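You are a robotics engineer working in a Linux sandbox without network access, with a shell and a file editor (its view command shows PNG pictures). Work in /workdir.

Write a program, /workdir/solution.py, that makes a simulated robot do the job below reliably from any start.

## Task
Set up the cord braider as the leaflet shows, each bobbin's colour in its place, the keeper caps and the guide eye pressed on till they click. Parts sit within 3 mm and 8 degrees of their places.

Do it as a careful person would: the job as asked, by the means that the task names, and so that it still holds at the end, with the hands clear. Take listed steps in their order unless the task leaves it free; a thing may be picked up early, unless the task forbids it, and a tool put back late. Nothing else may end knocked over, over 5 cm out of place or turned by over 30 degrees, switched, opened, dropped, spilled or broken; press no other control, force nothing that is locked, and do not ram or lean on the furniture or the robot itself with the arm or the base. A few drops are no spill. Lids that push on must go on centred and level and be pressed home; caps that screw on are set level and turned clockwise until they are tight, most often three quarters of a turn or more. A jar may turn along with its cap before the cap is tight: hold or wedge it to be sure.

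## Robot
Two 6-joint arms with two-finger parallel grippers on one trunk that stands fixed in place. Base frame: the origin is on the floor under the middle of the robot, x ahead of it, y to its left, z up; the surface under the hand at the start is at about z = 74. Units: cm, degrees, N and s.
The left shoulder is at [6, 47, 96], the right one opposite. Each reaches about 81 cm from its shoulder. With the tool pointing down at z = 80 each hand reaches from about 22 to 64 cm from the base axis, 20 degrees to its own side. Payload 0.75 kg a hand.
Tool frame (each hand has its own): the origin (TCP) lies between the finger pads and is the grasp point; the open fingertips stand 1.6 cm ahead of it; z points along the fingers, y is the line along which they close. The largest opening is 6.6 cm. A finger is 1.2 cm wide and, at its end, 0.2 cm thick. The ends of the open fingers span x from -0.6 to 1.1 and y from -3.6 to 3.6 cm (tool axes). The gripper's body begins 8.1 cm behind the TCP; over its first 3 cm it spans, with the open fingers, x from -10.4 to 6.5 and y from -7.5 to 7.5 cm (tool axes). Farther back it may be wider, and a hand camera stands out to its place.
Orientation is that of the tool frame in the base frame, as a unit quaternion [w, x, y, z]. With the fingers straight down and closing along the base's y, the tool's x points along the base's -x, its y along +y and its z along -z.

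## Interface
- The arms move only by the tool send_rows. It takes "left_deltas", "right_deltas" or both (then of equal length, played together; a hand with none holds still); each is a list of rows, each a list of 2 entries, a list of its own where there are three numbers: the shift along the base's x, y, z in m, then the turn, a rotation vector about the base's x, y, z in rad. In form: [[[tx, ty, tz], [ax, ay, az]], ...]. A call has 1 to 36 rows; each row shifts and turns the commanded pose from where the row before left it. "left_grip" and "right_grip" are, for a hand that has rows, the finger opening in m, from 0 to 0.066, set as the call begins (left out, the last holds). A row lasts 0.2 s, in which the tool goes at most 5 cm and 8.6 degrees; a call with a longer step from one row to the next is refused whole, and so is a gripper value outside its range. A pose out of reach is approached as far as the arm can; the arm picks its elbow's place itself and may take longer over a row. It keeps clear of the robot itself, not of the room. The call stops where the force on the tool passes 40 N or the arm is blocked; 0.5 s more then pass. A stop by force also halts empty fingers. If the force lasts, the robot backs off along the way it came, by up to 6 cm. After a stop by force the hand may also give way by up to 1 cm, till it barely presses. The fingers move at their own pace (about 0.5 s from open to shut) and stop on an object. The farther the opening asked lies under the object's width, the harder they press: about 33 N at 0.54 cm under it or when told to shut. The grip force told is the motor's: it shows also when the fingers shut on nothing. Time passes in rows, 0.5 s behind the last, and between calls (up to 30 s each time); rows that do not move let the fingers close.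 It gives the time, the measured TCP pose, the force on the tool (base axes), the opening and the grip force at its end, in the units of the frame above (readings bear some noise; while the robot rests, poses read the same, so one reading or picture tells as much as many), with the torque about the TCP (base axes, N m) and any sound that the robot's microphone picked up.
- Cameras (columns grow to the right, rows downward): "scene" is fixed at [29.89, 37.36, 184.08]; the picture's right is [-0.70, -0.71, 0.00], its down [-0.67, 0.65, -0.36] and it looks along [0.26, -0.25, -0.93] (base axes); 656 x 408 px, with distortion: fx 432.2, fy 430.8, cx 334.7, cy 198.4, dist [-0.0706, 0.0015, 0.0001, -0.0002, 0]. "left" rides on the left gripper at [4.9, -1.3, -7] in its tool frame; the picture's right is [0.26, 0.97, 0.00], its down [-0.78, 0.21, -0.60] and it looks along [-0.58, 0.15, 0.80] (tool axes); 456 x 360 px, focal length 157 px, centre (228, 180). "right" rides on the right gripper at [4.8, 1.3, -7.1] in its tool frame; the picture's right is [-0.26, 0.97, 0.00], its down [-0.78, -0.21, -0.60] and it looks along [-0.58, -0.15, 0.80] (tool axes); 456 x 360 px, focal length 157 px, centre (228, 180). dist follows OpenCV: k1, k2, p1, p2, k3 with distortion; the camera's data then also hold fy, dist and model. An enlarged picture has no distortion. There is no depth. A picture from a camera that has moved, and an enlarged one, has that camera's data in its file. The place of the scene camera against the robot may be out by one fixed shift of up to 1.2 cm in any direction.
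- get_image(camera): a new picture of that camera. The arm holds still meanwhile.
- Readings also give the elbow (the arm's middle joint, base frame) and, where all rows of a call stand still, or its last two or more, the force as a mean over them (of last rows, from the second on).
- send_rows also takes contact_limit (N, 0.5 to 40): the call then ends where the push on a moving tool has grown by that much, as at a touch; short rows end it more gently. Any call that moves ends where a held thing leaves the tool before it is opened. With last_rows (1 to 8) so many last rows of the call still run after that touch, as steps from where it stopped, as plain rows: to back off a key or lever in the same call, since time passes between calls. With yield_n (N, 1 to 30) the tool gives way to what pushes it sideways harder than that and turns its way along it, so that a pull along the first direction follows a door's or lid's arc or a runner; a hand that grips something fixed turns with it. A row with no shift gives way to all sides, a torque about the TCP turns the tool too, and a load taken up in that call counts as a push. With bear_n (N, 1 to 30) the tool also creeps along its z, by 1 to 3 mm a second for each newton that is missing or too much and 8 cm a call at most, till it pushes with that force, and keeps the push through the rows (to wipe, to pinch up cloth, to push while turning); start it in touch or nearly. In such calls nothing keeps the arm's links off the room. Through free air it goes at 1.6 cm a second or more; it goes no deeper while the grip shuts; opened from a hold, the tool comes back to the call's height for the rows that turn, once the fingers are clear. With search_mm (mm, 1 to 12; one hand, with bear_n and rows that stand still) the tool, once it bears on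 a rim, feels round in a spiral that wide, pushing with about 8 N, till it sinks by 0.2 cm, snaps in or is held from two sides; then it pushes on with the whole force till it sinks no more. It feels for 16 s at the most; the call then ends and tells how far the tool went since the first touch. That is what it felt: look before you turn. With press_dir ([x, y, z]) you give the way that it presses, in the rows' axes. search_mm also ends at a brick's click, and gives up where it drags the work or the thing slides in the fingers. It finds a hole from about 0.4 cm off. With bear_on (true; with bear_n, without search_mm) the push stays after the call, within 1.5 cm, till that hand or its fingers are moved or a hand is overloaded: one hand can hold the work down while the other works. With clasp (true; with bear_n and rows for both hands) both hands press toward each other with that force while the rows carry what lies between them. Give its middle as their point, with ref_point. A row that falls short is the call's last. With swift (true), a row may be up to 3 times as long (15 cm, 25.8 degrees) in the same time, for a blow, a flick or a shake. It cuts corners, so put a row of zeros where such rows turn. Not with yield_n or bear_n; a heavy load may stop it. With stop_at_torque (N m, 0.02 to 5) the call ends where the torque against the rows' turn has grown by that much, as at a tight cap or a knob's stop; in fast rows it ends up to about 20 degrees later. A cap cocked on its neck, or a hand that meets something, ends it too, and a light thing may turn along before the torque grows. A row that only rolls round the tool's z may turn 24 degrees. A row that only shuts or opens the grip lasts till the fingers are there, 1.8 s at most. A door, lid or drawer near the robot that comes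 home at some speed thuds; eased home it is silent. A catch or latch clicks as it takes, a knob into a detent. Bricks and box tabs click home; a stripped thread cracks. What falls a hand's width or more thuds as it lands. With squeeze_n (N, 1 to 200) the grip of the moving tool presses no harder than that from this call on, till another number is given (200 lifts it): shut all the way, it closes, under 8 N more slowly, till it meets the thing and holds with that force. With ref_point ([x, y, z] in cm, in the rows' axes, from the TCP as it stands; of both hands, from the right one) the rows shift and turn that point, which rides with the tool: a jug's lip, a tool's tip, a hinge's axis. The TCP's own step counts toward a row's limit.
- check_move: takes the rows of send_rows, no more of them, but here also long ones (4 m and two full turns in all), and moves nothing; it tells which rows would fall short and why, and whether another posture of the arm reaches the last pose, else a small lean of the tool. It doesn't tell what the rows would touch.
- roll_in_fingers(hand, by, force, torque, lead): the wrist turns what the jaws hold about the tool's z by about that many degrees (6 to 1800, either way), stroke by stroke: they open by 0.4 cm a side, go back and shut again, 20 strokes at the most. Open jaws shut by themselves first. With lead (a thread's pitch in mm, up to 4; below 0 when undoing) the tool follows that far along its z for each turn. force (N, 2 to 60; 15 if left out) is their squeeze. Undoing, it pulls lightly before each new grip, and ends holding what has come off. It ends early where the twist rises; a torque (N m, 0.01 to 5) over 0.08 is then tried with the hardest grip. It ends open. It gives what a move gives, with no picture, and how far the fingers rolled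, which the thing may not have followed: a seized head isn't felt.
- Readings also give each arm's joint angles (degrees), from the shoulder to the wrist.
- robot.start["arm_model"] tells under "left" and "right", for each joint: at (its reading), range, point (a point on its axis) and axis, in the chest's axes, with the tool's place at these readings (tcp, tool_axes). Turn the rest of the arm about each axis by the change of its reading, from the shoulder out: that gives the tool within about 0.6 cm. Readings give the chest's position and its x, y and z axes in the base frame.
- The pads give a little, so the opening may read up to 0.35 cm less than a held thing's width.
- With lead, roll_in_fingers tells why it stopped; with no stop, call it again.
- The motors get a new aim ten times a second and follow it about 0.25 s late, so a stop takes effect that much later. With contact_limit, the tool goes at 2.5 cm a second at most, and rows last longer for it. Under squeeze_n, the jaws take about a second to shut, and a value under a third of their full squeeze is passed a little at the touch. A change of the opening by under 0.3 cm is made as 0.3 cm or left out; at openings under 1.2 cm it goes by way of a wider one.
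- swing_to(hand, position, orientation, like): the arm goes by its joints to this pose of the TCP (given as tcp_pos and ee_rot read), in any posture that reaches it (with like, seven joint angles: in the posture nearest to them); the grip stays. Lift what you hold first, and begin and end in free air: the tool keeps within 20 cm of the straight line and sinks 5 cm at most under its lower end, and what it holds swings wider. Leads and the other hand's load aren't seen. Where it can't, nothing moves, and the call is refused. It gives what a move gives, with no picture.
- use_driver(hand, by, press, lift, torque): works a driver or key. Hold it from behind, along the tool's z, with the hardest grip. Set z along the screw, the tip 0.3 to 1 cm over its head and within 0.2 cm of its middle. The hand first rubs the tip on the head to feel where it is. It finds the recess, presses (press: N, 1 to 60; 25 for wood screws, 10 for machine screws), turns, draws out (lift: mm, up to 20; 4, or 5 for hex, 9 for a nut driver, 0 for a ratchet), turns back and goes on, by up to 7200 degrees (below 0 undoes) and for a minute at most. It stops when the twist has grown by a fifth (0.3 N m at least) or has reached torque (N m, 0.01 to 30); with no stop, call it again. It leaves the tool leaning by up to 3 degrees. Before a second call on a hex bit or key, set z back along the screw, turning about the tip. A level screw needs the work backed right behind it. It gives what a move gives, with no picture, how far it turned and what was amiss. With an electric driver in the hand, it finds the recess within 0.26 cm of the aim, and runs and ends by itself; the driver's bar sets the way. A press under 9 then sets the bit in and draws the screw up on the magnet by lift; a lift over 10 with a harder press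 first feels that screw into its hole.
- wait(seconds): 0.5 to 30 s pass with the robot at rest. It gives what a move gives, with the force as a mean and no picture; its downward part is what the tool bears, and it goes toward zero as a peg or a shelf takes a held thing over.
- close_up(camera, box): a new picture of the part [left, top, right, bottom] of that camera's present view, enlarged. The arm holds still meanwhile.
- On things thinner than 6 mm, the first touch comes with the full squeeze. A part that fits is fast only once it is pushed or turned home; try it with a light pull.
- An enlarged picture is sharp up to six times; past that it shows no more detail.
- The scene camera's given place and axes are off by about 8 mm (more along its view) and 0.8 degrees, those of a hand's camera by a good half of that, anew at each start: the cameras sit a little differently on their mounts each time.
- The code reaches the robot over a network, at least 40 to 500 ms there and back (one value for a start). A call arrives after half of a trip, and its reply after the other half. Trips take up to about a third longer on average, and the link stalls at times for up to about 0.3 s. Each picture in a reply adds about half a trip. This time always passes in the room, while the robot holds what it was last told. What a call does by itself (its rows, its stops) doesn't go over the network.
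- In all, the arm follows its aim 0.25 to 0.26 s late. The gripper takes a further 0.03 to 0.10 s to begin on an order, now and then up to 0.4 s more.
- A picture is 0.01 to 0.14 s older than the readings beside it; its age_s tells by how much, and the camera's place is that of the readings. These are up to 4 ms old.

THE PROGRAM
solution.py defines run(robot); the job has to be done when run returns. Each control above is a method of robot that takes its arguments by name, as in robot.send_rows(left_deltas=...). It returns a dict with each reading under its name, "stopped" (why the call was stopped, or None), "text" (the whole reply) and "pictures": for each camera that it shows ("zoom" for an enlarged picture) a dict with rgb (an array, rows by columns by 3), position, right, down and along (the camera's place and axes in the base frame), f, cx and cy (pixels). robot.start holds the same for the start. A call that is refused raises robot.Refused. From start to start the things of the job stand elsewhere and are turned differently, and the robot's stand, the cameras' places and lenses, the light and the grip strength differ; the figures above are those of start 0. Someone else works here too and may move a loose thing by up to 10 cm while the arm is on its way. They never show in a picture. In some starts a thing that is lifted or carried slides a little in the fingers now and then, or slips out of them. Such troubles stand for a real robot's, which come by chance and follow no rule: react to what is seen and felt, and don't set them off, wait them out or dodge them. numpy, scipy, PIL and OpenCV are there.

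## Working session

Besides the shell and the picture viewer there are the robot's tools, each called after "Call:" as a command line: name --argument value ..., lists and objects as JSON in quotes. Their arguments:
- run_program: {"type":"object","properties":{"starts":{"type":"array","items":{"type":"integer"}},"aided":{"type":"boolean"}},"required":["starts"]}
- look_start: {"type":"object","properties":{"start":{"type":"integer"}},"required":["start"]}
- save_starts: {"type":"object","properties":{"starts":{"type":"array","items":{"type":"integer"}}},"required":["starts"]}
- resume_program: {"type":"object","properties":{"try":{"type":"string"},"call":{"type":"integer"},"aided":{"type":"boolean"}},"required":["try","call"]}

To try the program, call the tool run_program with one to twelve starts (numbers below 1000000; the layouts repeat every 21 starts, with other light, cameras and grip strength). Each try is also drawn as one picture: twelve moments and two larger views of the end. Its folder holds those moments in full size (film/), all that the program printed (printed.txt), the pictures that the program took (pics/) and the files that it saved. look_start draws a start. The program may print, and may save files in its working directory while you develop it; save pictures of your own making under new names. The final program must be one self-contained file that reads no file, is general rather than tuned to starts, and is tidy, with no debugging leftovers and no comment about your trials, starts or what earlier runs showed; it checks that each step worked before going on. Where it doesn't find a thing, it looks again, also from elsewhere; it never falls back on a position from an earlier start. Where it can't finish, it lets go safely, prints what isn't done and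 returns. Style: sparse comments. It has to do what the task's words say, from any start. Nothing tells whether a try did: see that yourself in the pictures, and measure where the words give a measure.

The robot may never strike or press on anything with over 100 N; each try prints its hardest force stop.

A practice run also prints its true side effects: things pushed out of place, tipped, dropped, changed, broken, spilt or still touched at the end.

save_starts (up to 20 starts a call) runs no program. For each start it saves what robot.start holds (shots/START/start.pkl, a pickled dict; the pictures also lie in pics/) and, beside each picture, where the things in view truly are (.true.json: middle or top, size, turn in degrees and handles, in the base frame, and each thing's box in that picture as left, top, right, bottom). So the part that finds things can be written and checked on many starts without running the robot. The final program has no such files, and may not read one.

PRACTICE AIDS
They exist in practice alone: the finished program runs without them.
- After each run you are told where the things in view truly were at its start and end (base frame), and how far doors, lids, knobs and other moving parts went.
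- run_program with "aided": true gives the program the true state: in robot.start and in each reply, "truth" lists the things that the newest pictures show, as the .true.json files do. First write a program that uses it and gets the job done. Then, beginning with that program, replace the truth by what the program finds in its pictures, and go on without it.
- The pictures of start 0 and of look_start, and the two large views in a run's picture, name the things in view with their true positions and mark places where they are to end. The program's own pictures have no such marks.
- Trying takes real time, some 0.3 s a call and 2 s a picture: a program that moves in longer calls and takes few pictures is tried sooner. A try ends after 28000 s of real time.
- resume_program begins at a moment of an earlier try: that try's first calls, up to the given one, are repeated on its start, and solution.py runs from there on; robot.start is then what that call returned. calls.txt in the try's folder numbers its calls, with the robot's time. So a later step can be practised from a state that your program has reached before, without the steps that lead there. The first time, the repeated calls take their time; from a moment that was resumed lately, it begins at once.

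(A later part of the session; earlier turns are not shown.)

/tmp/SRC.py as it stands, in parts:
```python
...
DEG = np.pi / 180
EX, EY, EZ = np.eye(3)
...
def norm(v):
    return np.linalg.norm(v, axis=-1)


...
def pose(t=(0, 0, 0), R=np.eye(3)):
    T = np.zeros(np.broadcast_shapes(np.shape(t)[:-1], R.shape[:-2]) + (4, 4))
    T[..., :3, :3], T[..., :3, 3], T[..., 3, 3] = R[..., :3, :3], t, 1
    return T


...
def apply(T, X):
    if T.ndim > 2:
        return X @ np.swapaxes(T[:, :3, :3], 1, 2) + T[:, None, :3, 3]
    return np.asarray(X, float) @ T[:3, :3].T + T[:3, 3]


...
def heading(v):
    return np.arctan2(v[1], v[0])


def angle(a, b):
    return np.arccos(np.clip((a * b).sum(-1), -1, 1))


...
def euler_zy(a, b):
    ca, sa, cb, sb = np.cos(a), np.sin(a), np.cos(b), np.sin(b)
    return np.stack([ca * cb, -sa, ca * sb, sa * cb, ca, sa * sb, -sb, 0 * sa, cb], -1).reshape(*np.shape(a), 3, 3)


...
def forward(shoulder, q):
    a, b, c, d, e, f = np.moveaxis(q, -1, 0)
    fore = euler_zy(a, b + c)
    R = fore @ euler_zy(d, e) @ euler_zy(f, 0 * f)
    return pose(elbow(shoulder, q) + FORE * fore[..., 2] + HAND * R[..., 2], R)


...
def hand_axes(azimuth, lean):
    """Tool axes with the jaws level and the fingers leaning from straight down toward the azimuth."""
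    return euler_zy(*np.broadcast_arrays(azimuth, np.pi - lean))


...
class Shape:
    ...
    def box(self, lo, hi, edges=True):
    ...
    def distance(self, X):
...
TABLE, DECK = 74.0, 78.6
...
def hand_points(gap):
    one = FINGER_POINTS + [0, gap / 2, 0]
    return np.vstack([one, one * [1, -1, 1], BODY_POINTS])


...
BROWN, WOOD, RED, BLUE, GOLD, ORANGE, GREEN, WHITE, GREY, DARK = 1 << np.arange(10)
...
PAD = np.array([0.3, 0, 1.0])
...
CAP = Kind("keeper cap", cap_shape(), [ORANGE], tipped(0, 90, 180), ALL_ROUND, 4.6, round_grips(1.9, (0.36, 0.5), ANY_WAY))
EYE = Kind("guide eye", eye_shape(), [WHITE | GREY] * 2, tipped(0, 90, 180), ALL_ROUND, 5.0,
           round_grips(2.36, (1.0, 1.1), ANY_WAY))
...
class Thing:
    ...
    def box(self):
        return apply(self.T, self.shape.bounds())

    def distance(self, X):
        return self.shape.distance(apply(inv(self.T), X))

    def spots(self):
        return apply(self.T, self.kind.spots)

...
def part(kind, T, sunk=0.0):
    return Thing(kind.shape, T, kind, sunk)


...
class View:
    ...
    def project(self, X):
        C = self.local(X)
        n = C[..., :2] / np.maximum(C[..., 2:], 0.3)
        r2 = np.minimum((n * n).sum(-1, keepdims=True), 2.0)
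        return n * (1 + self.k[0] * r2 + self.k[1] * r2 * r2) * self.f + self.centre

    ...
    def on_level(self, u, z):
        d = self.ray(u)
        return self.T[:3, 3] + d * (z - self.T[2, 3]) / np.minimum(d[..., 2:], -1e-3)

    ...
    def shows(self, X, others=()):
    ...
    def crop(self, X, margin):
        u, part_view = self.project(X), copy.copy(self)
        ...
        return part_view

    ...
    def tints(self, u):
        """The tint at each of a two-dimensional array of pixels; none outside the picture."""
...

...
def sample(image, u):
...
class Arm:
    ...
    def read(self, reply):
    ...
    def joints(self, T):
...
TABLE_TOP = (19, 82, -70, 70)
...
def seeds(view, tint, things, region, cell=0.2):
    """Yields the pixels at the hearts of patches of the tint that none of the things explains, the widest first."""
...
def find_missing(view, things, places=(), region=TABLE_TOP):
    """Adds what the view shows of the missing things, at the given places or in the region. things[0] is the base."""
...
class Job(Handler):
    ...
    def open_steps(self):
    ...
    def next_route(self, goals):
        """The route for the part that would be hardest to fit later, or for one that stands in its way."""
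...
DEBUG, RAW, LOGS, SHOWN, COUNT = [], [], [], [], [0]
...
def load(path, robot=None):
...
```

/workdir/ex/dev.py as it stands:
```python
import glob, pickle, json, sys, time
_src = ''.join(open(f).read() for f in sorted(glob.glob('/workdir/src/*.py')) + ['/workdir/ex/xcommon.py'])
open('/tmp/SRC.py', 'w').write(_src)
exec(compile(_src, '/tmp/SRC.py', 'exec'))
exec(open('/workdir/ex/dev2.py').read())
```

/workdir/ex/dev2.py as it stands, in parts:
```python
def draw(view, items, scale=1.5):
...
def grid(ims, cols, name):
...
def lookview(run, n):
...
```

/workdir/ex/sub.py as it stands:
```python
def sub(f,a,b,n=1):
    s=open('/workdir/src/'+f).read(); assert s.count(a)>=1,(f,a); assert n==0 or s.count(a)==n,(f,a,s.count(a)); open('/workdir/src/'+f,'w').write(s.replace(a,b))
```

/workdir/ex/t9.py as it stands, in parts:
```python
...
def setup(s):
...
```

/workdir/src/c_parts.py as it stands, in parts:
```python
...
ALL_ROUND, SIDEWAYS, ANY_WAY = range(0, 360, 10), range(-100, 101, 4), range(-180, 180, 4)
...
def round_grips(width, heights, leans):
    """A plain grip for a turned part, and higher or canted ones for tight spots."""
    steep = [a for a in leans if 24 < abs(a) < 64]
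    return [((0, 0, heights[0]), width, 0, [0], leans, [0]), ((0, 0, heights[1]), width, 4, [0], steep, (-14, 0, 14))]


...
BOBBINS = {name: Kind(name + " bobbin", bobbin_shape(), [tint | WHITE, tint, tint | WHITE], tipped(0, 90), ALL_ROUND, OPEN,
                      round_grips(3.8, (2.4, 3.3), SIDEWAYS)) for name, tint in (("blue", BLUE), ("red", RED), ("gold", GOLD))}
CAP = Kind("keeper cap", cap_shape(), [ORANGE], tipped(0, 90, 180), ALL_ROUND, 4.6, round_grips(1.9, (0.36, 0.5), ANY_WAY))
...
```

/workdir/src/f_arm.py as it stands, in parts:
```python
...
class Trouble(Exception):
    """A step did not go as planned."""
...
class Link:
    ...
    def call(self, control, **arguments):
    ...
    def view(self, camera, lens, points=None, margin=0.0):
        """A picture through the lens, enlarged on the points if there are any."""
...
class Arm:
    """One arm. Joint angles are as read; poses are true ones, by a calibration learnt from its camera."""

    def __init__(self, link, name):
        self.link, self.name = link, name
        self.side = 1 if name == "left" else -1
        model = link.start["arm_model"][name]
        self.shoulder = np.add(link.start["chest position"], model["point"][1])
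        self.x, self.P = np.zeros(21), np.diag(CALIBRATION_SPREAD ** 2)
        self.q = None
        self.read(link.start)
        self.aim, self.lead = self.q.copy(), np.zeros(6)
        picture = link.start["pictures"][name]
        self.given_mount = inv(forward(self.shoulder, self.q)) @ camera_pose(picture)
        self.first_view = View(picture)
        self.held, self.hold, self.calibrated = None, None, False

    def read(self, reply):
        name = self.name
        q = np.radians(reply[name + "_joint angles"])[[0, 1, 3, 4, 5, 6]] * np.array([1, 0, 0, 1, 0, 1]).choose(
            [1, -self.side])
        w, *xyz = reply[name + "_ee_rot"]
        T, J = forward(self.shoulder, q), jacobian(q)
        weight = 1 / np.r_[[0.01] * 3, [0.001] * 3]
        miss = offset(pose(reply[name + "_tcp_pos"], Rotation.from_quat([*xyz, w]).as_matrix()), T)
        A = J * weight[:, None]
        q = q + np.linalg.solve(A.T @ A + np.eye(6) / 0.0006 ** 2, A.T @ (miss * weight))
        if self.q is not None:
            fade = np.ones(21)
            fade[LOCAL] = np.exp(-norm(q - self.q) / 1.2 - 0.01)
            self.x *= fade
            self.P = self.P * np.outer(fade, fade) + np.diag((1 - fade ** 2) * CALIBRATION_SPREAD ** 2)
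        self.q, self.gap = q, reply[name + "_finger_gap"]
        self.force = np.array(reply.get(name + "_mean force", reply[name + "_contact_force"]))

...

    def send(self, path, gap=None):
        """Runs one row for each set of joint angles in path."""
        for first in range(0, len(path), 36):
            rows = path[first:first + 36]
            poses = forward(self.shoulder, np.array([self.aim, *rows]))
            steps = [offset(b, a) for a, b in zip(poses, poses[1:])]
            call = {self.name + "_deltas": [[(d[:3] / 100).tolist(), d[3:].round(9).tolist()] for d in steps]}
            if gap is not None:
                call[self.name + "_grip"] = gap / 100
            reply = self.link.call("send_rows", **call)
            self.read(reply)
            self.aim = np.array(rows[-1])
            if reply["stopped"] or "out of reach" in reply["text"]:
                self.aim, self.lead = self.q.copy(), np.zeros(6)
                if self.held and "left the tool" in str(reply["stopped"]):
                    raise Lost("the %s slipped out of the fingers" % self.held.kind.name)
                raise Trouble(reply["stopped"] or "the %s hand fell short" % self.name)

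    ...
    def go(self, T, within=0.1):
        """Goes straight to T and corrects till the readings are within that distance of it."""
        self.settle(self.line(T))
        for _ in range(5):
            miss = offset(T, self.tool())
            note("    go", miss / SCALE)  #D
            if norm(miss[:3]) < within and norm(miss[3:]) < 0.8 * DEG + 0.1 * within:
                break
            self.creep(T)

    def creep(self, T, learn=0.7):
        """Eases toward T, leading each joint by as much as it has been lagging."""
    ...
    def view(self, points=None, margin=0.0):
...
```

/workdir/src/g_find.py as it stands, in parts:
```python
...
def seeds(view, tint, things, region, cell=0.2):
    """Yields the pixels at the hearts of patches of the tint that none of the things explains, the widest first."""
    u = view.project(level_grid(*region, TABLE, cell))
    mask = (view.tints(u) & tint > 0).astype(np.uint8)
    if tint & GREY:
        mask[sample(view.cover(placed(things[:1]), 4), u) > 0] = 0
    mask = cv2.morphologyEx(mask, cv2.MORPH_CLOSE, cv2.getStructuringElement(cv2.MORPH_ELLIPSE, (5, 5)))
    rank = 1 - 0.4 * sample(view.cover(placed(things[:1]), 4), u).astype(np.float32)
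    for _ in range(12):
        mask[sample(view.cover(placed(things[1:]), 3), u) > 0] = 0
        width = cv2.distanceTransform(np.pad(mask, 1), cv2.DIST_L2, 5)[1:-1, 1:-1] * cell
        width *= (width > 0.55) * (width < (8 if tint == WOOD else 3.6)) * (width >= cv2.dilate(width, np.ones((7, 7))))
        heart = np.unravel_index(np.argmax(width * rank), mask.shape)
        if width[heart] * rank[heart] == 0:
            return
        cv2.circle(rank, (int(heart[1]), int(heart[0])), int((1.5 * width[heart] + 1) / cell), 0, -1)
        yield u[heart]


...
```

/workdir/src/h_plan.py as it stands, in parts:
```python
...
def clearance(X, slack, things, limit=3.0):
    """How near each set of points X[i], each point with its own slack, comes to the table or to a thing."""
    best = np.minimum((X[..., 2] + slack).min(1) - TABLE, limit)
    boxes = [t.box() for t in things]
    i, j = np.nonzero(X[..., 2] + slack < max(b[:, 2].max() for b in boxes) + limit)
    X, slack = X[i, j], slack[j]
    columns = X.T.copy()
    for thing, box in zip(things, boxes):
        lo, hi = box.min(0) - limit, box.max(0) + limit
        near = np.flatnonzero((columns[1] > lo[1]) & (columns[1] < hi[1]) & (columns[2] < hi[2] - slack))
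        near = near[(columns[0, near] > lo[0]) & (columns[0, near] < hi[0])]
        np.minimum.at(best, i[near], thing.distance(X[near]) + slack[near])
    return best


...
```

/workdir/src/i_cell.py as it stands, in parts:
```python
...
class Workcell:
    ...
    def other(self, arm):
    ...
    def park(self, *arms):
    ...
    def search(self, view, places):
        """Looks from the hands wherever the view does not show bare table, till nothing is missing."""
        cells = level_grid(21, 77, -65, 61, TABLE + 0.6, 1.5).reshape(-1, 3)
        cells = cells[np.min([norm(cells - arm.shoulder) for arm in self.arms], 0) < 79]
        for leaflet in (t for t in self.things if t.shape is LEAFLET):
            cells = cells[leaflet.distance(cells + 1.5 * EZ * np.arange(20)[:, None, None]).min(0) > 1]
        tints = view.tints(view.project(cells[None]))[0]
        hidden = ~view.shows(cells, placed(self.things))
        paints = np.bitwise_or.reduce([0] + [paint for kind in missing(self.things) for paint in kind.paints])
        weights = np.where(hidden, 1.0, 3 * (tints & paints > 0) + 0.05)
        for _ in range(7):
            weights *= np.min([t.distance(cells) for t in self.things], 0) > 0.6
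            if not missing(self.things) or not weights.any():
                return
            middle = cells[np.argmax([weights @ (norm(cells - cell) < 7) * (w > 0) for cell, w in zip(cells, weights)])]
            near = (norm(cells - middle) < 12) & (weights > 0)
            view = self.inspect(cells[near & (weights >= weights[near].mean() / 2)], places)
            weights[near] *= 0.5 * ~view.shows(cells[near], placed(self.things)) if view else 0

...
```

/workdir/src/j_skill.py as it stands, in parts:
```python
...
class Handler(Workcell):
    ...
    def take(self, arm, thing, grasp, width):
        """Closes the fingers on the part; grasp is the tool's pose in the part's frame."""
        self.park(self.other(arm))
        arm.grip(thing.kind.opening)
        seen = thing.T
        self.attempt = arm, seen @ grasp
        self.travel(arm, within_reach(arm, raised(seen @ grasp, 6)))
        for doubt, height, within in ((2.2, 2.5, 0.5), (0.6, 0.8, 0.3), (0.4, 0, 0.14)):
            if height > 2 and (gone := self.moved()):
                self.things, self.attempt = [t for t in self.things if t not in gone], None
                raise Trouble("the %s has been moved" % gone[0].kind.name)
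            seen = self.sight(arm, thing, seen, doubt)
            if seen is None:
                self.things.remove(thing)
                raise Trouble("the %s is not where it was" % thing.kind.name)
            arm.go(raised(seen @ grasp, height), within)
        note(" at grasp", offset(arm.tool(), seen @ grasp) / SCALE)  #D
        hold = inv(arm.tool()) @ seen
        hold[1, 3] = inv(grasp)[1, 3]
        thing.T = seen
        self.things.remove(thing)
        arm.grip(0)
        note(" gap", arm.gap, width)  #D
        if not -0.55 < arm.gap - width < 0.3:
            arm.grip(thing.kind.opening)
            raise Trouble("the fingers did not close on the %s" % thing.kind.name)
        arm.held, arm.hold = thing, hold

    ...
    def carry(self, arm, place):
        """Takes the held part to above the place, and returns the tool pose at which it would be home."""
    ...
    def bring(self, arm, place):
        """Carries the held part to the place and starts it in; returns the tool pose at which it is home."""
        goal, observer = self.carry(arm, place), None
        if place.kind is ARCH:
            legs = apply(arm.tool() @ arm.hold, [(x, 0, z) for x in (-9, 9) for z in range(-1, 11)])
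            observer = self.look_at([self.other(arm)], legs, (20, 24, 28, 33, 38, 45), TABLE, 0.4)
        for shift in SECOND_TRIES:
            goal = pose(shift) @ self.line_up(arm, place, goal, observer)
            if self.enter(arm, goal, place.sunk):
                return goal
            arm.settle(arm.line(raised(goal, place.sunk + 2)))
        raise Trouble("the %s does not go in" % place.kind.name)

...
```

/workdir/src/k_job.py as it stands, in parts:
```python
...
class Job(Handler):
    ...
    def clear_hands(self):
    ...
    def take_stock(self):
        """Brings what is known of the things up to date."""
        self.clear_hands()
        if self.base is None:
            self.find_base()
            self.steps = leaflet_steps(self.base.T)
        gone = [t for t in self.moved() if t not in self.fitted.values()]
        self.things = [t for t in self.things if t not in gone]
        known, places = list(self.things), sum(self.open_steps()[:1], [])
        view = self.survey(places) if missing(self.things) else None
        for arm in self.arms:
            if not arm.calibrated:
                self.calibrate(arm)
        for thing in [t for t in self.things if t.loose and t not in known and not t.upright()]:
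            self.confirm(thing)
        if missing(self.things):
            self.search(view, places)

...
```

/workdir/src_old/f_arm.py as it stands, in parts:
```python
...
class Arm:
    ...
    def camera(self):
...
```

```bash
cd /workdir/runs && grep -v "^    go\|creep" 021_start75/notes.txt | sed -n '/right crank/,$p' | cut -c1-170 | head -50; echo; grep -v "^    go" 021_start72/notes.txt | sed -n '/left guide arch/,$p' | cut -c1-170 | head -50
```

```text
right crank [58.65 -9.95 75.89] -> [48.79  5.67 77.95] lean 20 t 1162.5
  TEXT ['right hand out of reach, approached as far as the arm can: row 18 (row 18: the arm is stretched; short by 1.8 cm and 3.0 degrees)'] F [2.9, 2.0, 1.3] [-5.7, -2.7
TROUBLE the right hand fell short t 1173.6
CK 613
cost 14.5
right crank [58.65 -9.95 75.89] -> [48.79  5.67 77.95] lean 20 t 1178.1
 sight #119 0.86 326 own 0.84 [ 0.   -0.06  0.15 -1.63  1.46 -0.37]
 sight #120 0.81 325 own 0.85 [ 0.   -0.05  0.12 -1.37 -0.34  0.71]
 sight #121 0.85 314 own 0.88 [ 0.05  0.1  -0.15  2.32 -0.86 -0.44]
 at grasp [ 0.36  0.11  0.86  0.38 -0.74  0.35]
 gap 1.86 1.9
 held #122 0.82 309 [ 0.03 -0.25 -0.06 -0.2  -1.21 -4.68] gap 1.86
  TEXT ['right hand out of reach, approached as far as the arm can: row 16 (row 16: the arm is stretched; short by 0.4 cm and 4.0 degrees)'] F [0.8, 0.9, 0.1] [-12.5, -8.
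TROUBLE the right hand fell short t 1217.9
TROUBLE the crank cannot be brought to its place as it is held t 1217.9
TROUBLE the crank cannot be brought to its place as it is held t 1217.9
TROUBLE the crank cannot be brought to its place as it is held t 1217.9
  TEXT ['right hand out of reach, approached as far as the arm can: row 8 (row 8: the arm is stretched; short by 0.4 cm and 4.0 degrees)', 'stops so far: 1, the hardest a
TROUBLE stopped in row 9 (right hand): the force on the tool passed its limit at 40 N (the readings are from after the stop); the commanded pose is now the measured one t
TROUBLE the crank cannot be brought to its place as it is held t 1220.4
TROUBLE the crank cannot be brought to its place as it is held t 1220.4
TROUBLE the crank cannot be brought to its place as it is held t 1220.4
  TEXT ['stops so far: 1, the hardest at 40 N'] F [-0.5, 1.0, 0.3] [0.1, 1.0, -0.9] call 635
 held #123 0.83 298 [-0.29 -0.02  0.04  1.23 -3.64 -0.02] gap 1.84
  TEXT ['stops so far: 1, the hardest at 40 N'] F [-0.6, 0.8, 0.3] [0.3, -0.5, -1.4] call 637
 held #124 0.86 296 [-0.   -0.01  0.    0.24 -0.14  0.03] gap 1.84
  TEXT ['stops so far: 1, the hardest at 40 N'] F [-0.1, 0.6, 0.7] [1.4, 2.1, -1.7] call 639
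  TEXT ['stops so far: 1, the hardest at 40 N'] F [0.5, 1.1, -0.1] [-2.3, -3.1, 1.6] call 640
  TEXT ['stops so far: 1, the hardest at 40 N'] F [0.7, -0.3, 0.7] [0.0, -0.5, 1.0] call 641
  TEXT ['stops so far: 1, the hardest at 40 N'] F [-0.1, 0.7, 0.2] [0.5, 0.1, 1.4] call 642
  TEXT ['stops so far: 1, the hardest at 40 N'] F [-0.7, 0.4, 0.3] [1.5, -0.8, 4.1] call 643
   enter [ 0.11  0.05 -0.21] rot 0.3 aim [-0.6  -0.37 -1.06] F [ 1.62 -0.49  4.1 ] gap 1.84
  TEXT ['stops so far: 1, the hardest at 40 N'] F [-1.3, 0.8, 0.6] [1.4, 0.1, 5.3] call 644
   home [ 0.21  0.06 -0.33] rot 0.5 aim [-0.71 -0.38 -1.14] F [ 2.21 -0.49  5.36] gap 1.84
  TEXT ['stops so far: 1, the hardest at 40 N'] F [-0.1, 0.4, -0.8] [0.5, -0.6, 0.2] call 645
   relaxed [-0.03 -0.2  -0.35] rot 0.6 aim [-0.46 -0.11 -0.42] F [ 0.08 -0.84  0.04] gap 1.84
  TEXT ['stops so far: 1, the hardest at 40 N'] F [-0.2, -0.4, 0.8] [1.5, 0.0, 0.1] call 646
  TEXT ['stops so far: 1, the hardest at 40 N'] F [0.1, 0.7, -0.4] [-1.2, 0.0, 0.3] call 647
 sight #125 0.43 330 own 0.75 [ 0.41 -0.67 -0.07 -3.12  1.59 -2.56]
TROUBLE the crank is not where it was put t 1245.2
  TEXT ['stops so far: 1, the hardest at 40 N'] F [-0.1, 0.4, 0.5] [3.2, -1.1, 1.4] call 649
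LOOK 2 missing [] tipped [] t 1250.7
CK 659
cost 15.7
right crank [58.76 -9.9  75.94] -> [48.79  5.67 77.95] lean 32 t 1250.7
  TEXT ['stops so far: 1, the hardest at 40 N'] F [-0.3, -0.2, -0.3] [2.4, -0.3, 0.6] call 660
  TEXT ['stops so far: 1, the hardest at 40 N'] F [0.2, 0.9, 0.7] [-2.9, -0.3, -2.6] call 661
 sight #126 0.39 227 own 0.00 [ 1.16  0.63  1.11  0.93  1.57 -3.24]
TROUBLE the crank is not where it was t 1266.0
  TEXT ['stops so far: 1, the hardest at 40 N'] F [0.1, 0.2, 0.0] [2.7, -1.9, 1.4] call 664

left guide arch [57.3  36.97 74.32] -> [47.93 12.53 78.7 ] lean 6 t 1111.1
 sight #105 0.99 220 own 0.94 [-0.12 -0.32  0.21 -0.   -0.   -0.35]
 sight #106 0.99 161 own 0.95 [ 0.02  0.02 -0.01 -0.01  0.   -0.03]
 sight #107 0.93 160 own 1.00 [-0.02 -0.04 -0.01 -0.02  0.01 -0.02]
 at grasp [ 0.09 -0.05 -0.01 -0.12 -0.25 -0.05]
 gap 2.76 2.95
 held #108 0.88 158 [ 0.07  0.05 -0.02 -0.    0.74 -0.01] gap 2.76
  TEXT ['left hand out of reach, approached as far as the arm can: row 21 (row 21: the arm is stretched; short by 0.6 cm and 4.0 degrees)'] F [-1.4, 0.5, -1.8] [0.8, -0.8
TROUBLE the left hand fell short t 1149.0
 base 0.00 0 [0. 0. 0. 0. 0. 0.]
 held #109 0.88 158 [0.   0.01 0.02 0.   0.02 0.01] gap 2.76
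 base 0.94 127 [-0.02 -0.02 -0.02  0.13  0.06  0.1 ]
 legs #110 0.90 422 [ 0.23  0.11  0.26 -0.02 -0.58  0.1 ]
 base 0.00 0 [0. 0. 0. 0. 0. 0.]
 held #111 0.87 158 [ 0.29  0.03  0.16 -0.    0.44 -0.04] gap 2.76
 base 0.92 130 [-0.01 -0.   -0.05  0.11  0.02  0.16]
 legs #112 0.89 430 [-0.02  0.29 -0.02  0.52  0.16 -0.02]
   creep [ 0.08 -0.05  4.92] rot 0.5 aim [-0.19  0.2  -0.86] F [ 3.2  -0.91 -2.35] gap 2.76
   creep [ 0.07 -0.07  4.47] rot 0.7 aim [-0.2   0.26 -1.09] F [ 2.4  -0.99 -1.44] gap 2.76
   creep [-0.11 -0.04  4.02] rot 0.3 aim [-0.18  0.31 -1.31] F [ 0.28 -0.67 -1.28] gap 2.76
   enter [-0.03 -0.34  2.94] rot 0.9 aim [-0.18  0.65 -1.97] F [ 0.23 -2.33  4.79] gap 2.76
   enter [-0.02 -0.35  2.92] rot 0.9 aim [ 0.02  0.78 -1.98] F [-6.85 -1.04  4.47] gap 2.76
   enter [ 0.01 -0.52  2.81] rot 0.9 aim [-0.01  1.13 -2.13] F [-8.03 -1.64  5.4 ] gap 2.76
 base 0.00 0 [0. 0. 0. 0. 0. 0.]
 held #113 0.92 158 [-0.41 -0.01  0.03  0.   -2.46  0.05] gap 2.76
 base 0.91 123 [-0.05 -0.02 -0.2  -0.06  0.1   0.28]
 legs #114 0.91 440 [-0.07  0.31 -0.13  0.52  0.79  0.06]
 base 0.00 0 [0. 0. 0. 0. 0. 0.]
 held #115 0.92 158 [ 0.27  0.07 -0.16  0.    0.23  0.03] gap 2.76
 base 0.92 124 [-0.02 -0.01 -0.18 -0.09  0.13  0.17]
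 legs #116 0.89 438 [ 0.08  0.22 -0.16  0.25 -0.04 -0.05]
   creep [ 0.01 -0.02  4.78] rot 0.3 aim [-0.15  0.04 -0.72] F [ 4.71 -1.39 -2.01] gap 2.76
   creep [-0.1  -0.02  4.3 ] rot 0.3 aim [-0.05  0.07 -0.92] F [ 3.74 -0.92 -1.96] gap 2.76
   creep [ 0.14 -0.01  4.11] rot 1.0 aim [-0.03  0.06 -1.05] F [ 1.92 -0.1  -1.68] gap 2.76
   creep [-0.14  0.09  3.71] rot 0.5 aim [ 0.13 -0.09 -0.99] F [-8.09  2.38 -4.01] gap 2.76
   creep [ 0.23 -0.02  3.63] rot 0.7 aim [-0.01 -0.11 -0.92] F [ 1.33 -0.04 -2.25] gap 2.76
   enter [ 0.09 -0.01  3.27] rot 1.4 aim [-0.38 -0.01 -2.45] F [ 4.01 -0.42 11.05] gap 2.76
 base 0.00 0 [0. 0. 0. 0. 0. 0.]
 held #117 0.89 158 [ 0.33  0.03 -0.18 -0.    0.81 -0.03] gap 2.76
 base 0.91 121 [-0.06 -0.05 -0.28 -0.12  0.18  0.29]
 legs #118 0.89 441 [ 0.07  0.15 -0.25  0.07 -0.01  0.05]
   creep [-0.15  0.02  4.9 ] rot 0.2 aim [-0.02 -0.16 -0.84] F [-0.91  0.5  -1.92] gap 2.76
   creep [-0.22  0.06  4.1 ] rot 0.3 aim [ 0.03 -0.13 -0.78] F [-0.4   0.58 -1.61] gap 2.76
   creep [-0.1   0.03  3.81] rot 0.2 aim [ 0.18 -0.14 -0.74] F [-3.58  1.27 -2.29] gap 2.76
   enter [ 0.07 -0.02  3.16] rot 0.9 aim [-0.31  0.02 -2.  ] F [-0.51  0.33 10.09] gap 2.76
 base 0.00 0 [0. 0. 0. 0. 0. 0.]
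 held #119 0.90 158 [ 0.29  0.02 -0.31 -0.    0.66 -0.02] gap 2.76
 base 0.92 122 [-0.03 -0.04 -0.34 -0.23  0.19  0.21]
 legs #120 0.89 439 [ 0.06  0.17 -0.31  0.14  0.13  0.02]
   creep [ 0.14 -0.13  5.22] rot 1.1 aim [-0.14  0.3  -1.02] F [ 0.62 -0.29 -1.25] gap 2.76
```

```bash
cd /workdir && cat > ex/t17.py <<'E'
__name__='x'
exec(open('/workdir/ex/t9.py').read())
def true_clear(arm,T,gap,things):
    P=hand_points(gap); X=apply(T,P); d=np.min([t.distance(X) for t in things]+[X[...,2]-TABLE+.3],0); return d.min(1),P[d.argmin(1)]
def search(job,thing,heights,gaps,cants,N=40000):
    rng=np.random.default_rng(0); things=[t for t in job.things if t is not thing and t.distance(thing.T[:3,3])<25]
    for z0,gap,maxcant in itertools.product(heights,gaps,cants):
        out=[]
        for arm in job.arms:
            az=heading(thing.T[:3,3]-arm.shoulder)+rng.uniform(-70,70,N)*DEG; lean=rng.uniform(20,80,N)*DEG; roll=rng.uniform(-np.pi,np.pi,N)
            R=hand_axes(az,lean)@euler_zy(roll,0*roll); ok=np.abs(R[:,2,1])<=np.sin((maxcant+1)*DEG); R=R[ok]
            w=thing.kind.width[0]/2; tips=np.array([(x,y,1.6) for x in (.8,-.12) for y in (-w,w)]); low=((tips-PAD)@R[:,2].T).min(0)
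            T=pose(thing.T[:3,3]+np.outer(z0-low,EZ),R)@pose(-PAD); q=arm.joints(T); ok=(q[:,1]<68.5*DEG)&(q[:,2]>27*DEG)&(q[:,4]>14*DEG); T,q=T[ok][:1500],q[ok][:1500]
            if not len(T): continue
            c,P=true_clear(arm,T,gap,things); i=c.argmax()
            out.append('%s %.2f lean %.0f az %.0f cant %.0f x_z %.1f %s %s'%(arm.name[0],c[i],angle(T[i,:3,2],-EZ)/DEG,heading(T[i,:3,2])/DEG,np.arcsin(T[i,2,1])/DEG,T[i,2,0],(q[i,1:3]/DEG).round(),P[i].round(1)))
        print(z0,gap,maxcant,*out)
if sys.argv[1]=='b':
    job=load('/workdir/runs/021_start77/ck257.pkl'); c,t,m=job.next_route(job.open_steps()[0]); arm,k,g,_=m[0]
    T=t.T@t.kind.turns[k]@t.kind.grasps[g]; print(true_clear(arm,T[None],6.6,[x for x in job.things if x is not t]),arm.joints(T)/DEG,heading(T[:3,2])/DEG)
    search(job,t,(3.3,4.2),(6.6,5.2),(0,14,30))
elif sys.argv[1]=='c':
    job=setup(3); cap=min([t for t in job.things if t.kind is CAP],key=lambda t:norm(t.T[:2,3]-[62,2]))
    search(job,cap,(.3,.6),(3.0,),(0,14,25,35,50))
E
python ex/t17.py b > /tmp/b.txt & python ex/t17.py c; wait; cat /tmp/b.txt
```

```text
0.3 3.0 0 l -0.80 lean 39 az -48 cant -0 x_z 0.6 [68. 42.] [-8.5  2.3 -9.6]
0.3 3.0 14 l -0.73 lean 45 az -43 cant 7 x_z 0.7 [65. 51.] [-2.6  2.5 -5.3]
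0.3 3.0 25 l -0.69 lean 41 az -35 cant -23 x_z -0.5 [67. 43.] [ 5.6  2.2 -6.6]
0.3 3.0 35 l -0.66 lean 42 az -50 cant -26 x_z -0.5 [68. 43.] [ 6.6  2.2 -7.9]
0.3 3.0 50 l -0.65 lean 44 az -53 cant -34 x_z -0.4 [67. 46.] [ 5.6  2.2 -6.6]
0.6 3.0 0 l -0.77 lean 42 az -53 cant 1 x_z 0.7 [67. 45.] [-0.4  3.5 -2.7]
0.6 3.0 14 l -0.69 lean 41 az -34 cant -3 x_z 0.7 [67. 46.] [-8.5  2.3 -9.6]
0.6 3.0 25 l -0.63 lean 40 az -43 cant -24 x_z -0.5 [68. 42.] [ 5.6  2.2 -6.6]
0.6 3.0 35 l -0.58 lean 39 az -46 cant -24 x_z -0.5 [68. 40.] [ 5.6  2.2 -6.6]
0.6 3.0 50 l -0.60 lean 41 az -42 cant -31 x_z -0.4 [67. 44.] [ 2.1  6.  -7. ]
(array([-0.41]), array([[ 1.37, -4.65, -1.09]])) [-33.78  66.1   44.07 -33.45  33.35  50.1 ] -60.11922674753226
3.3 6.6 0 l 0.29 lean 38 az -54 cant -1 x_z -0.6 [68. 36.] [ 1.6 -4.2 -9.8] r -0.47 lean 54 az 45 cant 1 x_z -0.8 [68. 43.] [ 5.2  2.2 -8. ]
3.3 6.6 14 l 0.92 lean 41 az -63 cant -15 x_z -0.6 [68. 35.] [ 1.6 -5.8 -9.6] r -0.19 lean 53 az 39 cant 8 x_z -0.8 [68. 43.] [ 6.6 -2.2 -7.9]
3.3 6.6 30 l 1.26 lean 49 az -69 cant -29 x_z -0.6 [68. 40.] [ 5.6  2.2 -6.6] r -0.15 lean 53 az 41 cant 10 x_z -0.8 [68. 42.] [ 5.3  0.2 -6.7]
3.3 5.2 0 l 0.36 lean 37 az -49 cant 0 x_z -0.6 [67. 37.] [  1.6  -4.2 -11. ] r -0.25 lean 53 az 40 cant -0 x_z -0.8 [68. 42.] [ 5.2  2.2 -8. ]
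3.3 5.2 14 l 0.75 lean 43 az -60 cant -14 x_z -0.6 [66. 41.] [ 1.6 -5.8 -9.6] r -0.19 lean 53 az 39 cant 5 x_z -0.8 [68. 42.] [ 6.6 -2.2 -7.9]
3.3 5.2 30 l 0.93 lean 38 az -48 cant 30 x_z 0.4 [64. 42.] [-3.4  1.5 -9.6] r -0.16 lean 52 az 47 cant -10 x_z -0.8 [68. 42.] [ 1.5  4.3 -1.9]
4.2 6.6 0 l 0.64 lean 39 az -47 cant -0 x_z -0.6 [65. 40.] [ 1.6 -4.2 -9.8] r -0.03 lean 55 az 56 cant 0 x_z -0.8 [68. 41.] [ 2.2  4.1 -8.2]
4.2 6.6 14 l 1.30 lean 40 az -61 cant -14 x_z -0.6 [68. 34.] [ 5.6 -2.2 -6.6] r 0.25 lean 51 az 47 cant -14 x_z -0.7 [68. 39.] [ 1.4  4.6 -1.1]
4.2 6.6 30 l 1.49 lean 45 az -67 cant -22 x_z -0.6 [67. 37.] [ 2.2 -4.9 -7.6] r 0.46 lean 52 az 49 cant -5 x_z -0.8 [68. 40.] [ 5.6  2.2 -6.6]
4.2 5.2 0 l 0.60 lean 40 az -60 cant 1 x_z 0.6 [66. 38.] [-2.7  5.4 -5.7] r 0.34 lean 53 az 52 cant -0 x_z -0.8 [68. 41.] [ 5.6  2.2 -6.6]
4.2 5.2 14 l 1.18 lean 41 az -60 cant -11 x_z -0.6 [66. 38.] [ 1.6 -5.8 -9.2] r 0.36 lean 53 az 54 cant -7 x_z -0.8 [68. 40.] [ 1.6  4.2 -8.1]
4.2 5.2 30 l 1.48 lean 39 az -60 cant -11 x_z -0.6 [68. 33.] [ 1.6 -5.8 -9.2] r 0.35 lean 52 az 48 cant -7 x_z -0.8 [67. 42.] [ 2.2  3.4 -8.2]
```

```bash
cd /workdir && grep -n "LOOK [0-8] " runs/021_start77/notes.txt; cat > ex/t18.py <<'E'
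exec(open('/workdir/ex/dev.py').read())
run='021_start77'; job=load('/workdir/runs/%s/ck257.pkl'%run); ims=[]
for n in range(0,8):
    v,B=lookview(run,n); P=B@pose((-5.4,-15.1,-3.6)); t=part(EYE,P)
    if not v.shows(t.spots()).any(): continue
    things=list(job.things); LOGS.clear(); find_missing(v,things)
    print(n,[t.kind.name for t in things[len(job.things):]],[(l[1][:3,3].round(1),np.round(l[2:],2)) for l in LOGS if norm(l[1][:2,3]-P[:2,3])<2])
    c=v.crop(t.box(),30); ims.append(cv2.resize(draw(c,[],2),(260,260)))
grid(ims,4,'m.png')
E
python ex/t18.py
```

```text
1:LOOK 0 missing ['guide eye'] tipped [] t 8.2
10:LOOK 1 missing ['guide eye'] tipped [] t 93.0
11:LOOK 2 missing ['guide eye'] tipped [] t 107.1
12:LOOK 3 missing ['guide eye'] tipped [] t 118.7
13:LOOK 4 missing ['guide eye'] tipped [] t 140.4
14:LOOK 5 missing ['guide eye'] tipped [] t 157.7
15:LOOK 6 missing ['guide eye'] tipped [] t 173.0
16:LOOK 7 missing ['guide eye'] tipped [] t 188.9
121:LOOK 8 missing ['guide eye'] tipped [] t 509.4
0 [] []
1 [] []
3 [] []
4 [] []
5 ['guide eye'] [(array([ 43.1, -12.7,  74.8]), array([  0.52, 278.  ,   0.97,   0.88,   1.  ,   0.  ])), (array([ 43.6, -13.1,  75.5]), array([  0.69, 285.  ,   0.94,   1.  ,   1.  ,   0.  ])), (array([ 42.7, -12.5,  76.7]), array([  0.59, 290.  ,   0.95,   1.  ,   1.  ,   0.  ])), (array([ 43.1, -12.8,  77.2]), array([  0.45, 320.  ,   0.95,   1.  ,   1.  ,   0.  ]))]
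6 [] []
7 [] []
```

View /workdir/pics/m.png

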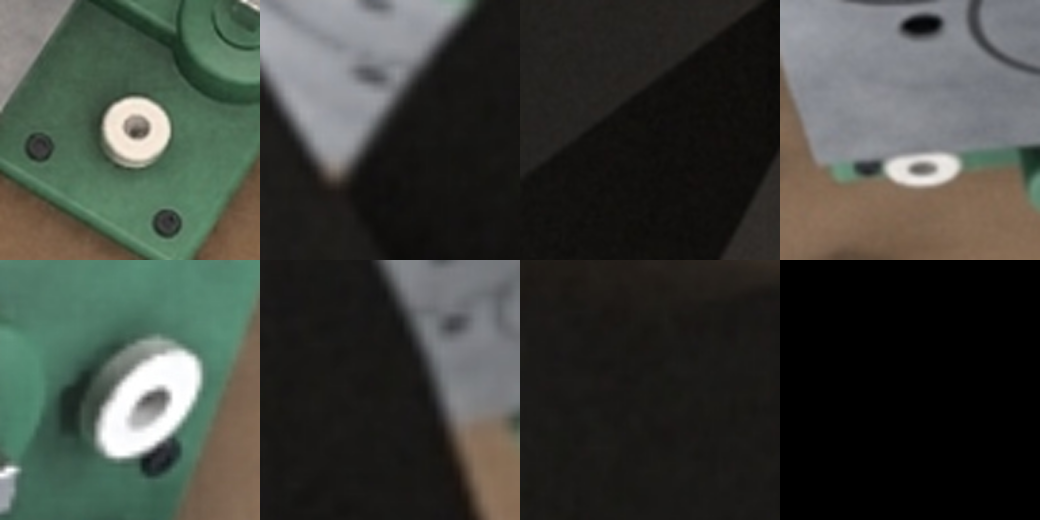

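```bash
cd /workdir && cat > ex/t18.py <<'E'
exec(open('/workdir/ex/dev.py').read())
run='021_start77'; job=load('/workdir/runs/%s/ck257.pkl'%run); ims=[]
v,B=lookview(run,0); P=B@pose((-5.4,-15.1,-3.6)); t=part(EYE,P)
u=v.project(t.spots()[None]); print(v.tints(u), np.exp(v.table)); rgb=sample(v.rgb,u)[0]; print(rgb[-6:]); print(((np.log(rgb+3)-v.table)@[[1,0,1/3],[-1,1,1/3],[0,-1,1/3]])[-6:])
print([v.on_level(s,76.5).round(1) for s in seeds(v,WHITE,job.things,TABLE_TOP)])
E
python ex/t18.py
```

```text
[[256 256 128 128 128 128 128 256 256 256 128 128 128 128 128 256 256 256 128 256 128 128 256 128 128 256 128 128 128 256 256 128 128 128 128 256 256 128 128 128 128 128 128 128 128 128 128 128 128
  128 128 128 128 128 256 128 128 128 256 128 128 128 128 128]] [136. 104.  79.]
[[164.25 163.88 145.88]
 [226.75 220.   203.75]
 [243.62 228.67 213.07]
 [242.17 230.02 213.41]
 [243.29 231.29 217.29]
 [181.3  172.61 158.25]]
[[-0.27 -0.16  0.44]
 [-0.24 -0.2   0.75]
 [-0.21 -0.21  0.8 ]
 [-0.22 -0.2   0.8 ]
 [-0.22 -0.21  0.81]
 [-0.22 -0.19  0.51]]
[array([65.8, -3.9, 76.5])]
```

```bash
cd /workdir && python - <<'E'
exec(open('ex/sub.py').read())
sub('g_find.py','cv2.MORPH_ELLIPSE, (5, 5)','cv2.MORPH_ELLIPSE, (7, 7)')
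E
python ex/t18.py | tail -1; python ex/d1.py '*' 2>&1 | cut -c1-200
```

```text
[array([65.8, -3.9, 76.5]), array([ 43.5, -13. ,  76.5])]
015_start15 13s fits 59 missing [] maxerr 0.58 []
016_start21 10s fits 43 missing [] maxerr 2.06 [('carrier', 99)]
016_start25 10s fits 44 missing [] maxerr 0.42 []
016_start30 12s fits 59 missing [] maxerr 0.46 [('carrier', 101)]
016_start31 9s fits 79 missing [] maxerr 0.23 [('carrier', 99), ('guide eye', 90)]
016_start33 32s fits 116 missing ['carrier'] maxerr 0.46 [('carrier', 51)]
016_start35 9s fits 46 missing [] maxerr 0.24 []
016_start39 8s fits 40 missing [] maxerr 1.46 []
016_start49 11s fits 48 missing [] maxerr 1.57 []
016_start53 11s fits 81 missing [] maxerr 0.69 []
016_start69 8s fits 43 missing [] maxerr 0.19 []
```

```bash
cd /workdir && python - <<'E'
exec(open('ex/sub.py').read())
# command tracking
sub('f_arm.py','''    """One arm. Joint angles are as read; poses are true ones, by a calibration learnt from its camera."""''',
'''    """One arm. Joint angles are as read; poses are true ones, by a calibration learnt from its camera.

    The joints rest at about self.aim when self.command is commanded; the difference is their sag.
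    """''')
sub('f_arm.py','''        self.aim, self.lead = self.q.copy(), np.zeros(6)
        picture''','''        self.command, self.aim, self.lead = self.q, self.q, np.zeros(6)
        picture''')
sub('f_arm.py','''        name = self.name
        q = np.radians(reply[name + "_joint angles"])[[0, 1, 3, 4, 5, 6]] * np.array([1, 0, 0, 1, 0, 1]).choose(
            [1, -self.side])
''','''        name, sense = self.name, -self.side
        self.posture = list(reply[name + "_joint angles"])
        q = np.radians(self.posture)[[0, 1, 3, 4, 5, 6]] * [sense, 1, 1, sense, 1, sense]
''')
sub('f_arm.py','''    def send(self, path, gap=None):
        """Runs one row for each set of joint angles in path."""
        for first in range(0, len(path), 36):
            rows = path[first:first + 36]
            poses = forward(self.shoulder, np.array([self.aim, *rows]))
''','''    def anchor(self):
        """Gives the command as a whole pose, since rows only add to whatever was commanded before."""
        T = forward(self.shoulder, self.command)
        quaternion = np.roll(Rotation.from_matrix(T[:3, :3]).as_quat(), 1)
        with contextlib.suppress(Trouble):
            self.read(self.link.call("swing_to", hand=self.name, position=T[:3, 3].tolist(),
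                                     orientation=quaternion.tolist(), like=self.posture))
            self.aim, self.lead = self.q, np.zeros(6)

    def send(self, path, gap=None):
        """Runs one row for each set of joint angles in path."""
        for first in range(0, len(path), 36):
            aims = np.array([self.aim, *path[first:first + 36]])
            commands = aims + self.command - self.aim
            poses = forward(self.shoulder, commands)
''')
sub('f_arm.py','''            self.aim = np.array(rows[-1])
            if reply["stopped"] or "out of reach" in reply["text"]:
                self.aim, self.lead = self.q.copy(), np.zeros(6)''','''            self.command, self.aim = commands[-1], aims[-1]
            if reply["stopped"] or "out of reach" in reply["text"]:
                self.command, self.aim, self.lead = self.q, self.q, np.zeros(6)''')
sub('f_arm.py','''        self.aim, self.lead = self.q.copy(), np.zeros(6)

    def go''','''        self.aim, self.lead = self.q, np.zeros(6)

    def go''')
sub('f_arm.py','''                break
            self.creep(T)''','''                break
            if miss[2] < -0.3 and self.force[2] > 11:
                raise Trouble("something holds the %s hand up" % self.name)
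            self.creep(T)''')
sub('k_job.py','''        self.clear_hands()
        if self.base is None:''','''        self.clear_hands()
        for arm in self.arms:
            arm.anchor()
        if self.base is None:''')
# clearance
sub('h_plan.py','''    """How near each set of points X[i], each point with its own slack, comes to the table or to a thing."""
    best = np.minimum((X[..., 2] + slack).min(1) - TABLE, limit)''','''    """How near each set of points X[i] comes to the table or a thing. A point's slack is added, but not at a touch."""
    def eased(distance, slack):
        return np.minimum(distance + slack, 4 * distance)

    best = np.minimum(eased(X[..., 2] - TABLE, slack).min(1), limit)''')
sub('h_plan.py','thing.distance(X[near]) + slack[near])','eased(thing.distance(X[near]), slack[near]))')
sub('c_parts.py','''    return [((0, 0, heights[0]), width, 0, [0], leans, [0]), ((0, 0, heights[1]), width, 4, [0], steep, (-14, 0, 14))]''',
'''    tight = [((0, 0, z), width, 4 * i, [0], steep, (-14, 0, 14)) for i, z in enumerate(heights[1:], 1)]
    return [((0, 0, heights[0]), width, 0, [0], leans, [0])] + tight''')
sub('c_parts.py','round_grips(3.8, (2.4, 3.3), SIDEWAYS)','round_grips(3.8, (2.4, 3.3, 4.1), SIDEWAYS)')
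# search on flat tops
sub('i_cell.py','''        tints = view.tints(view.project(cells[None]))[0]''','''        for _ in range(10):
            cells[np.min([t.distance(cells) for t in self.things if not t.loose], 0) < 0.55, 2] += 0.5
        tints = view.tints(view.project(cells[None]))[0]''')
sub('i_cell.py','for t in self.things], 0) > 0.6','for t in self.things], 0) > 0.5')
sub('j_skill.py','''        goal, observer = self.carry(arm, place), None''','''        self.park(self.other(arm))
        goal, observer = self.carry(arm, place), None''')
E
grep -n "copy()" src/*.py; sed -n '/def route/,/def next_route/p' src/k_job.py >/dev/null
```

```text
src/h_plan.py:12:    columns = X.T.copy()
src/j_skill.py:130:        clicks, start, J, trim = self.link.clicks, arm.aim.copy(), jacobian(arm.q), 0
```

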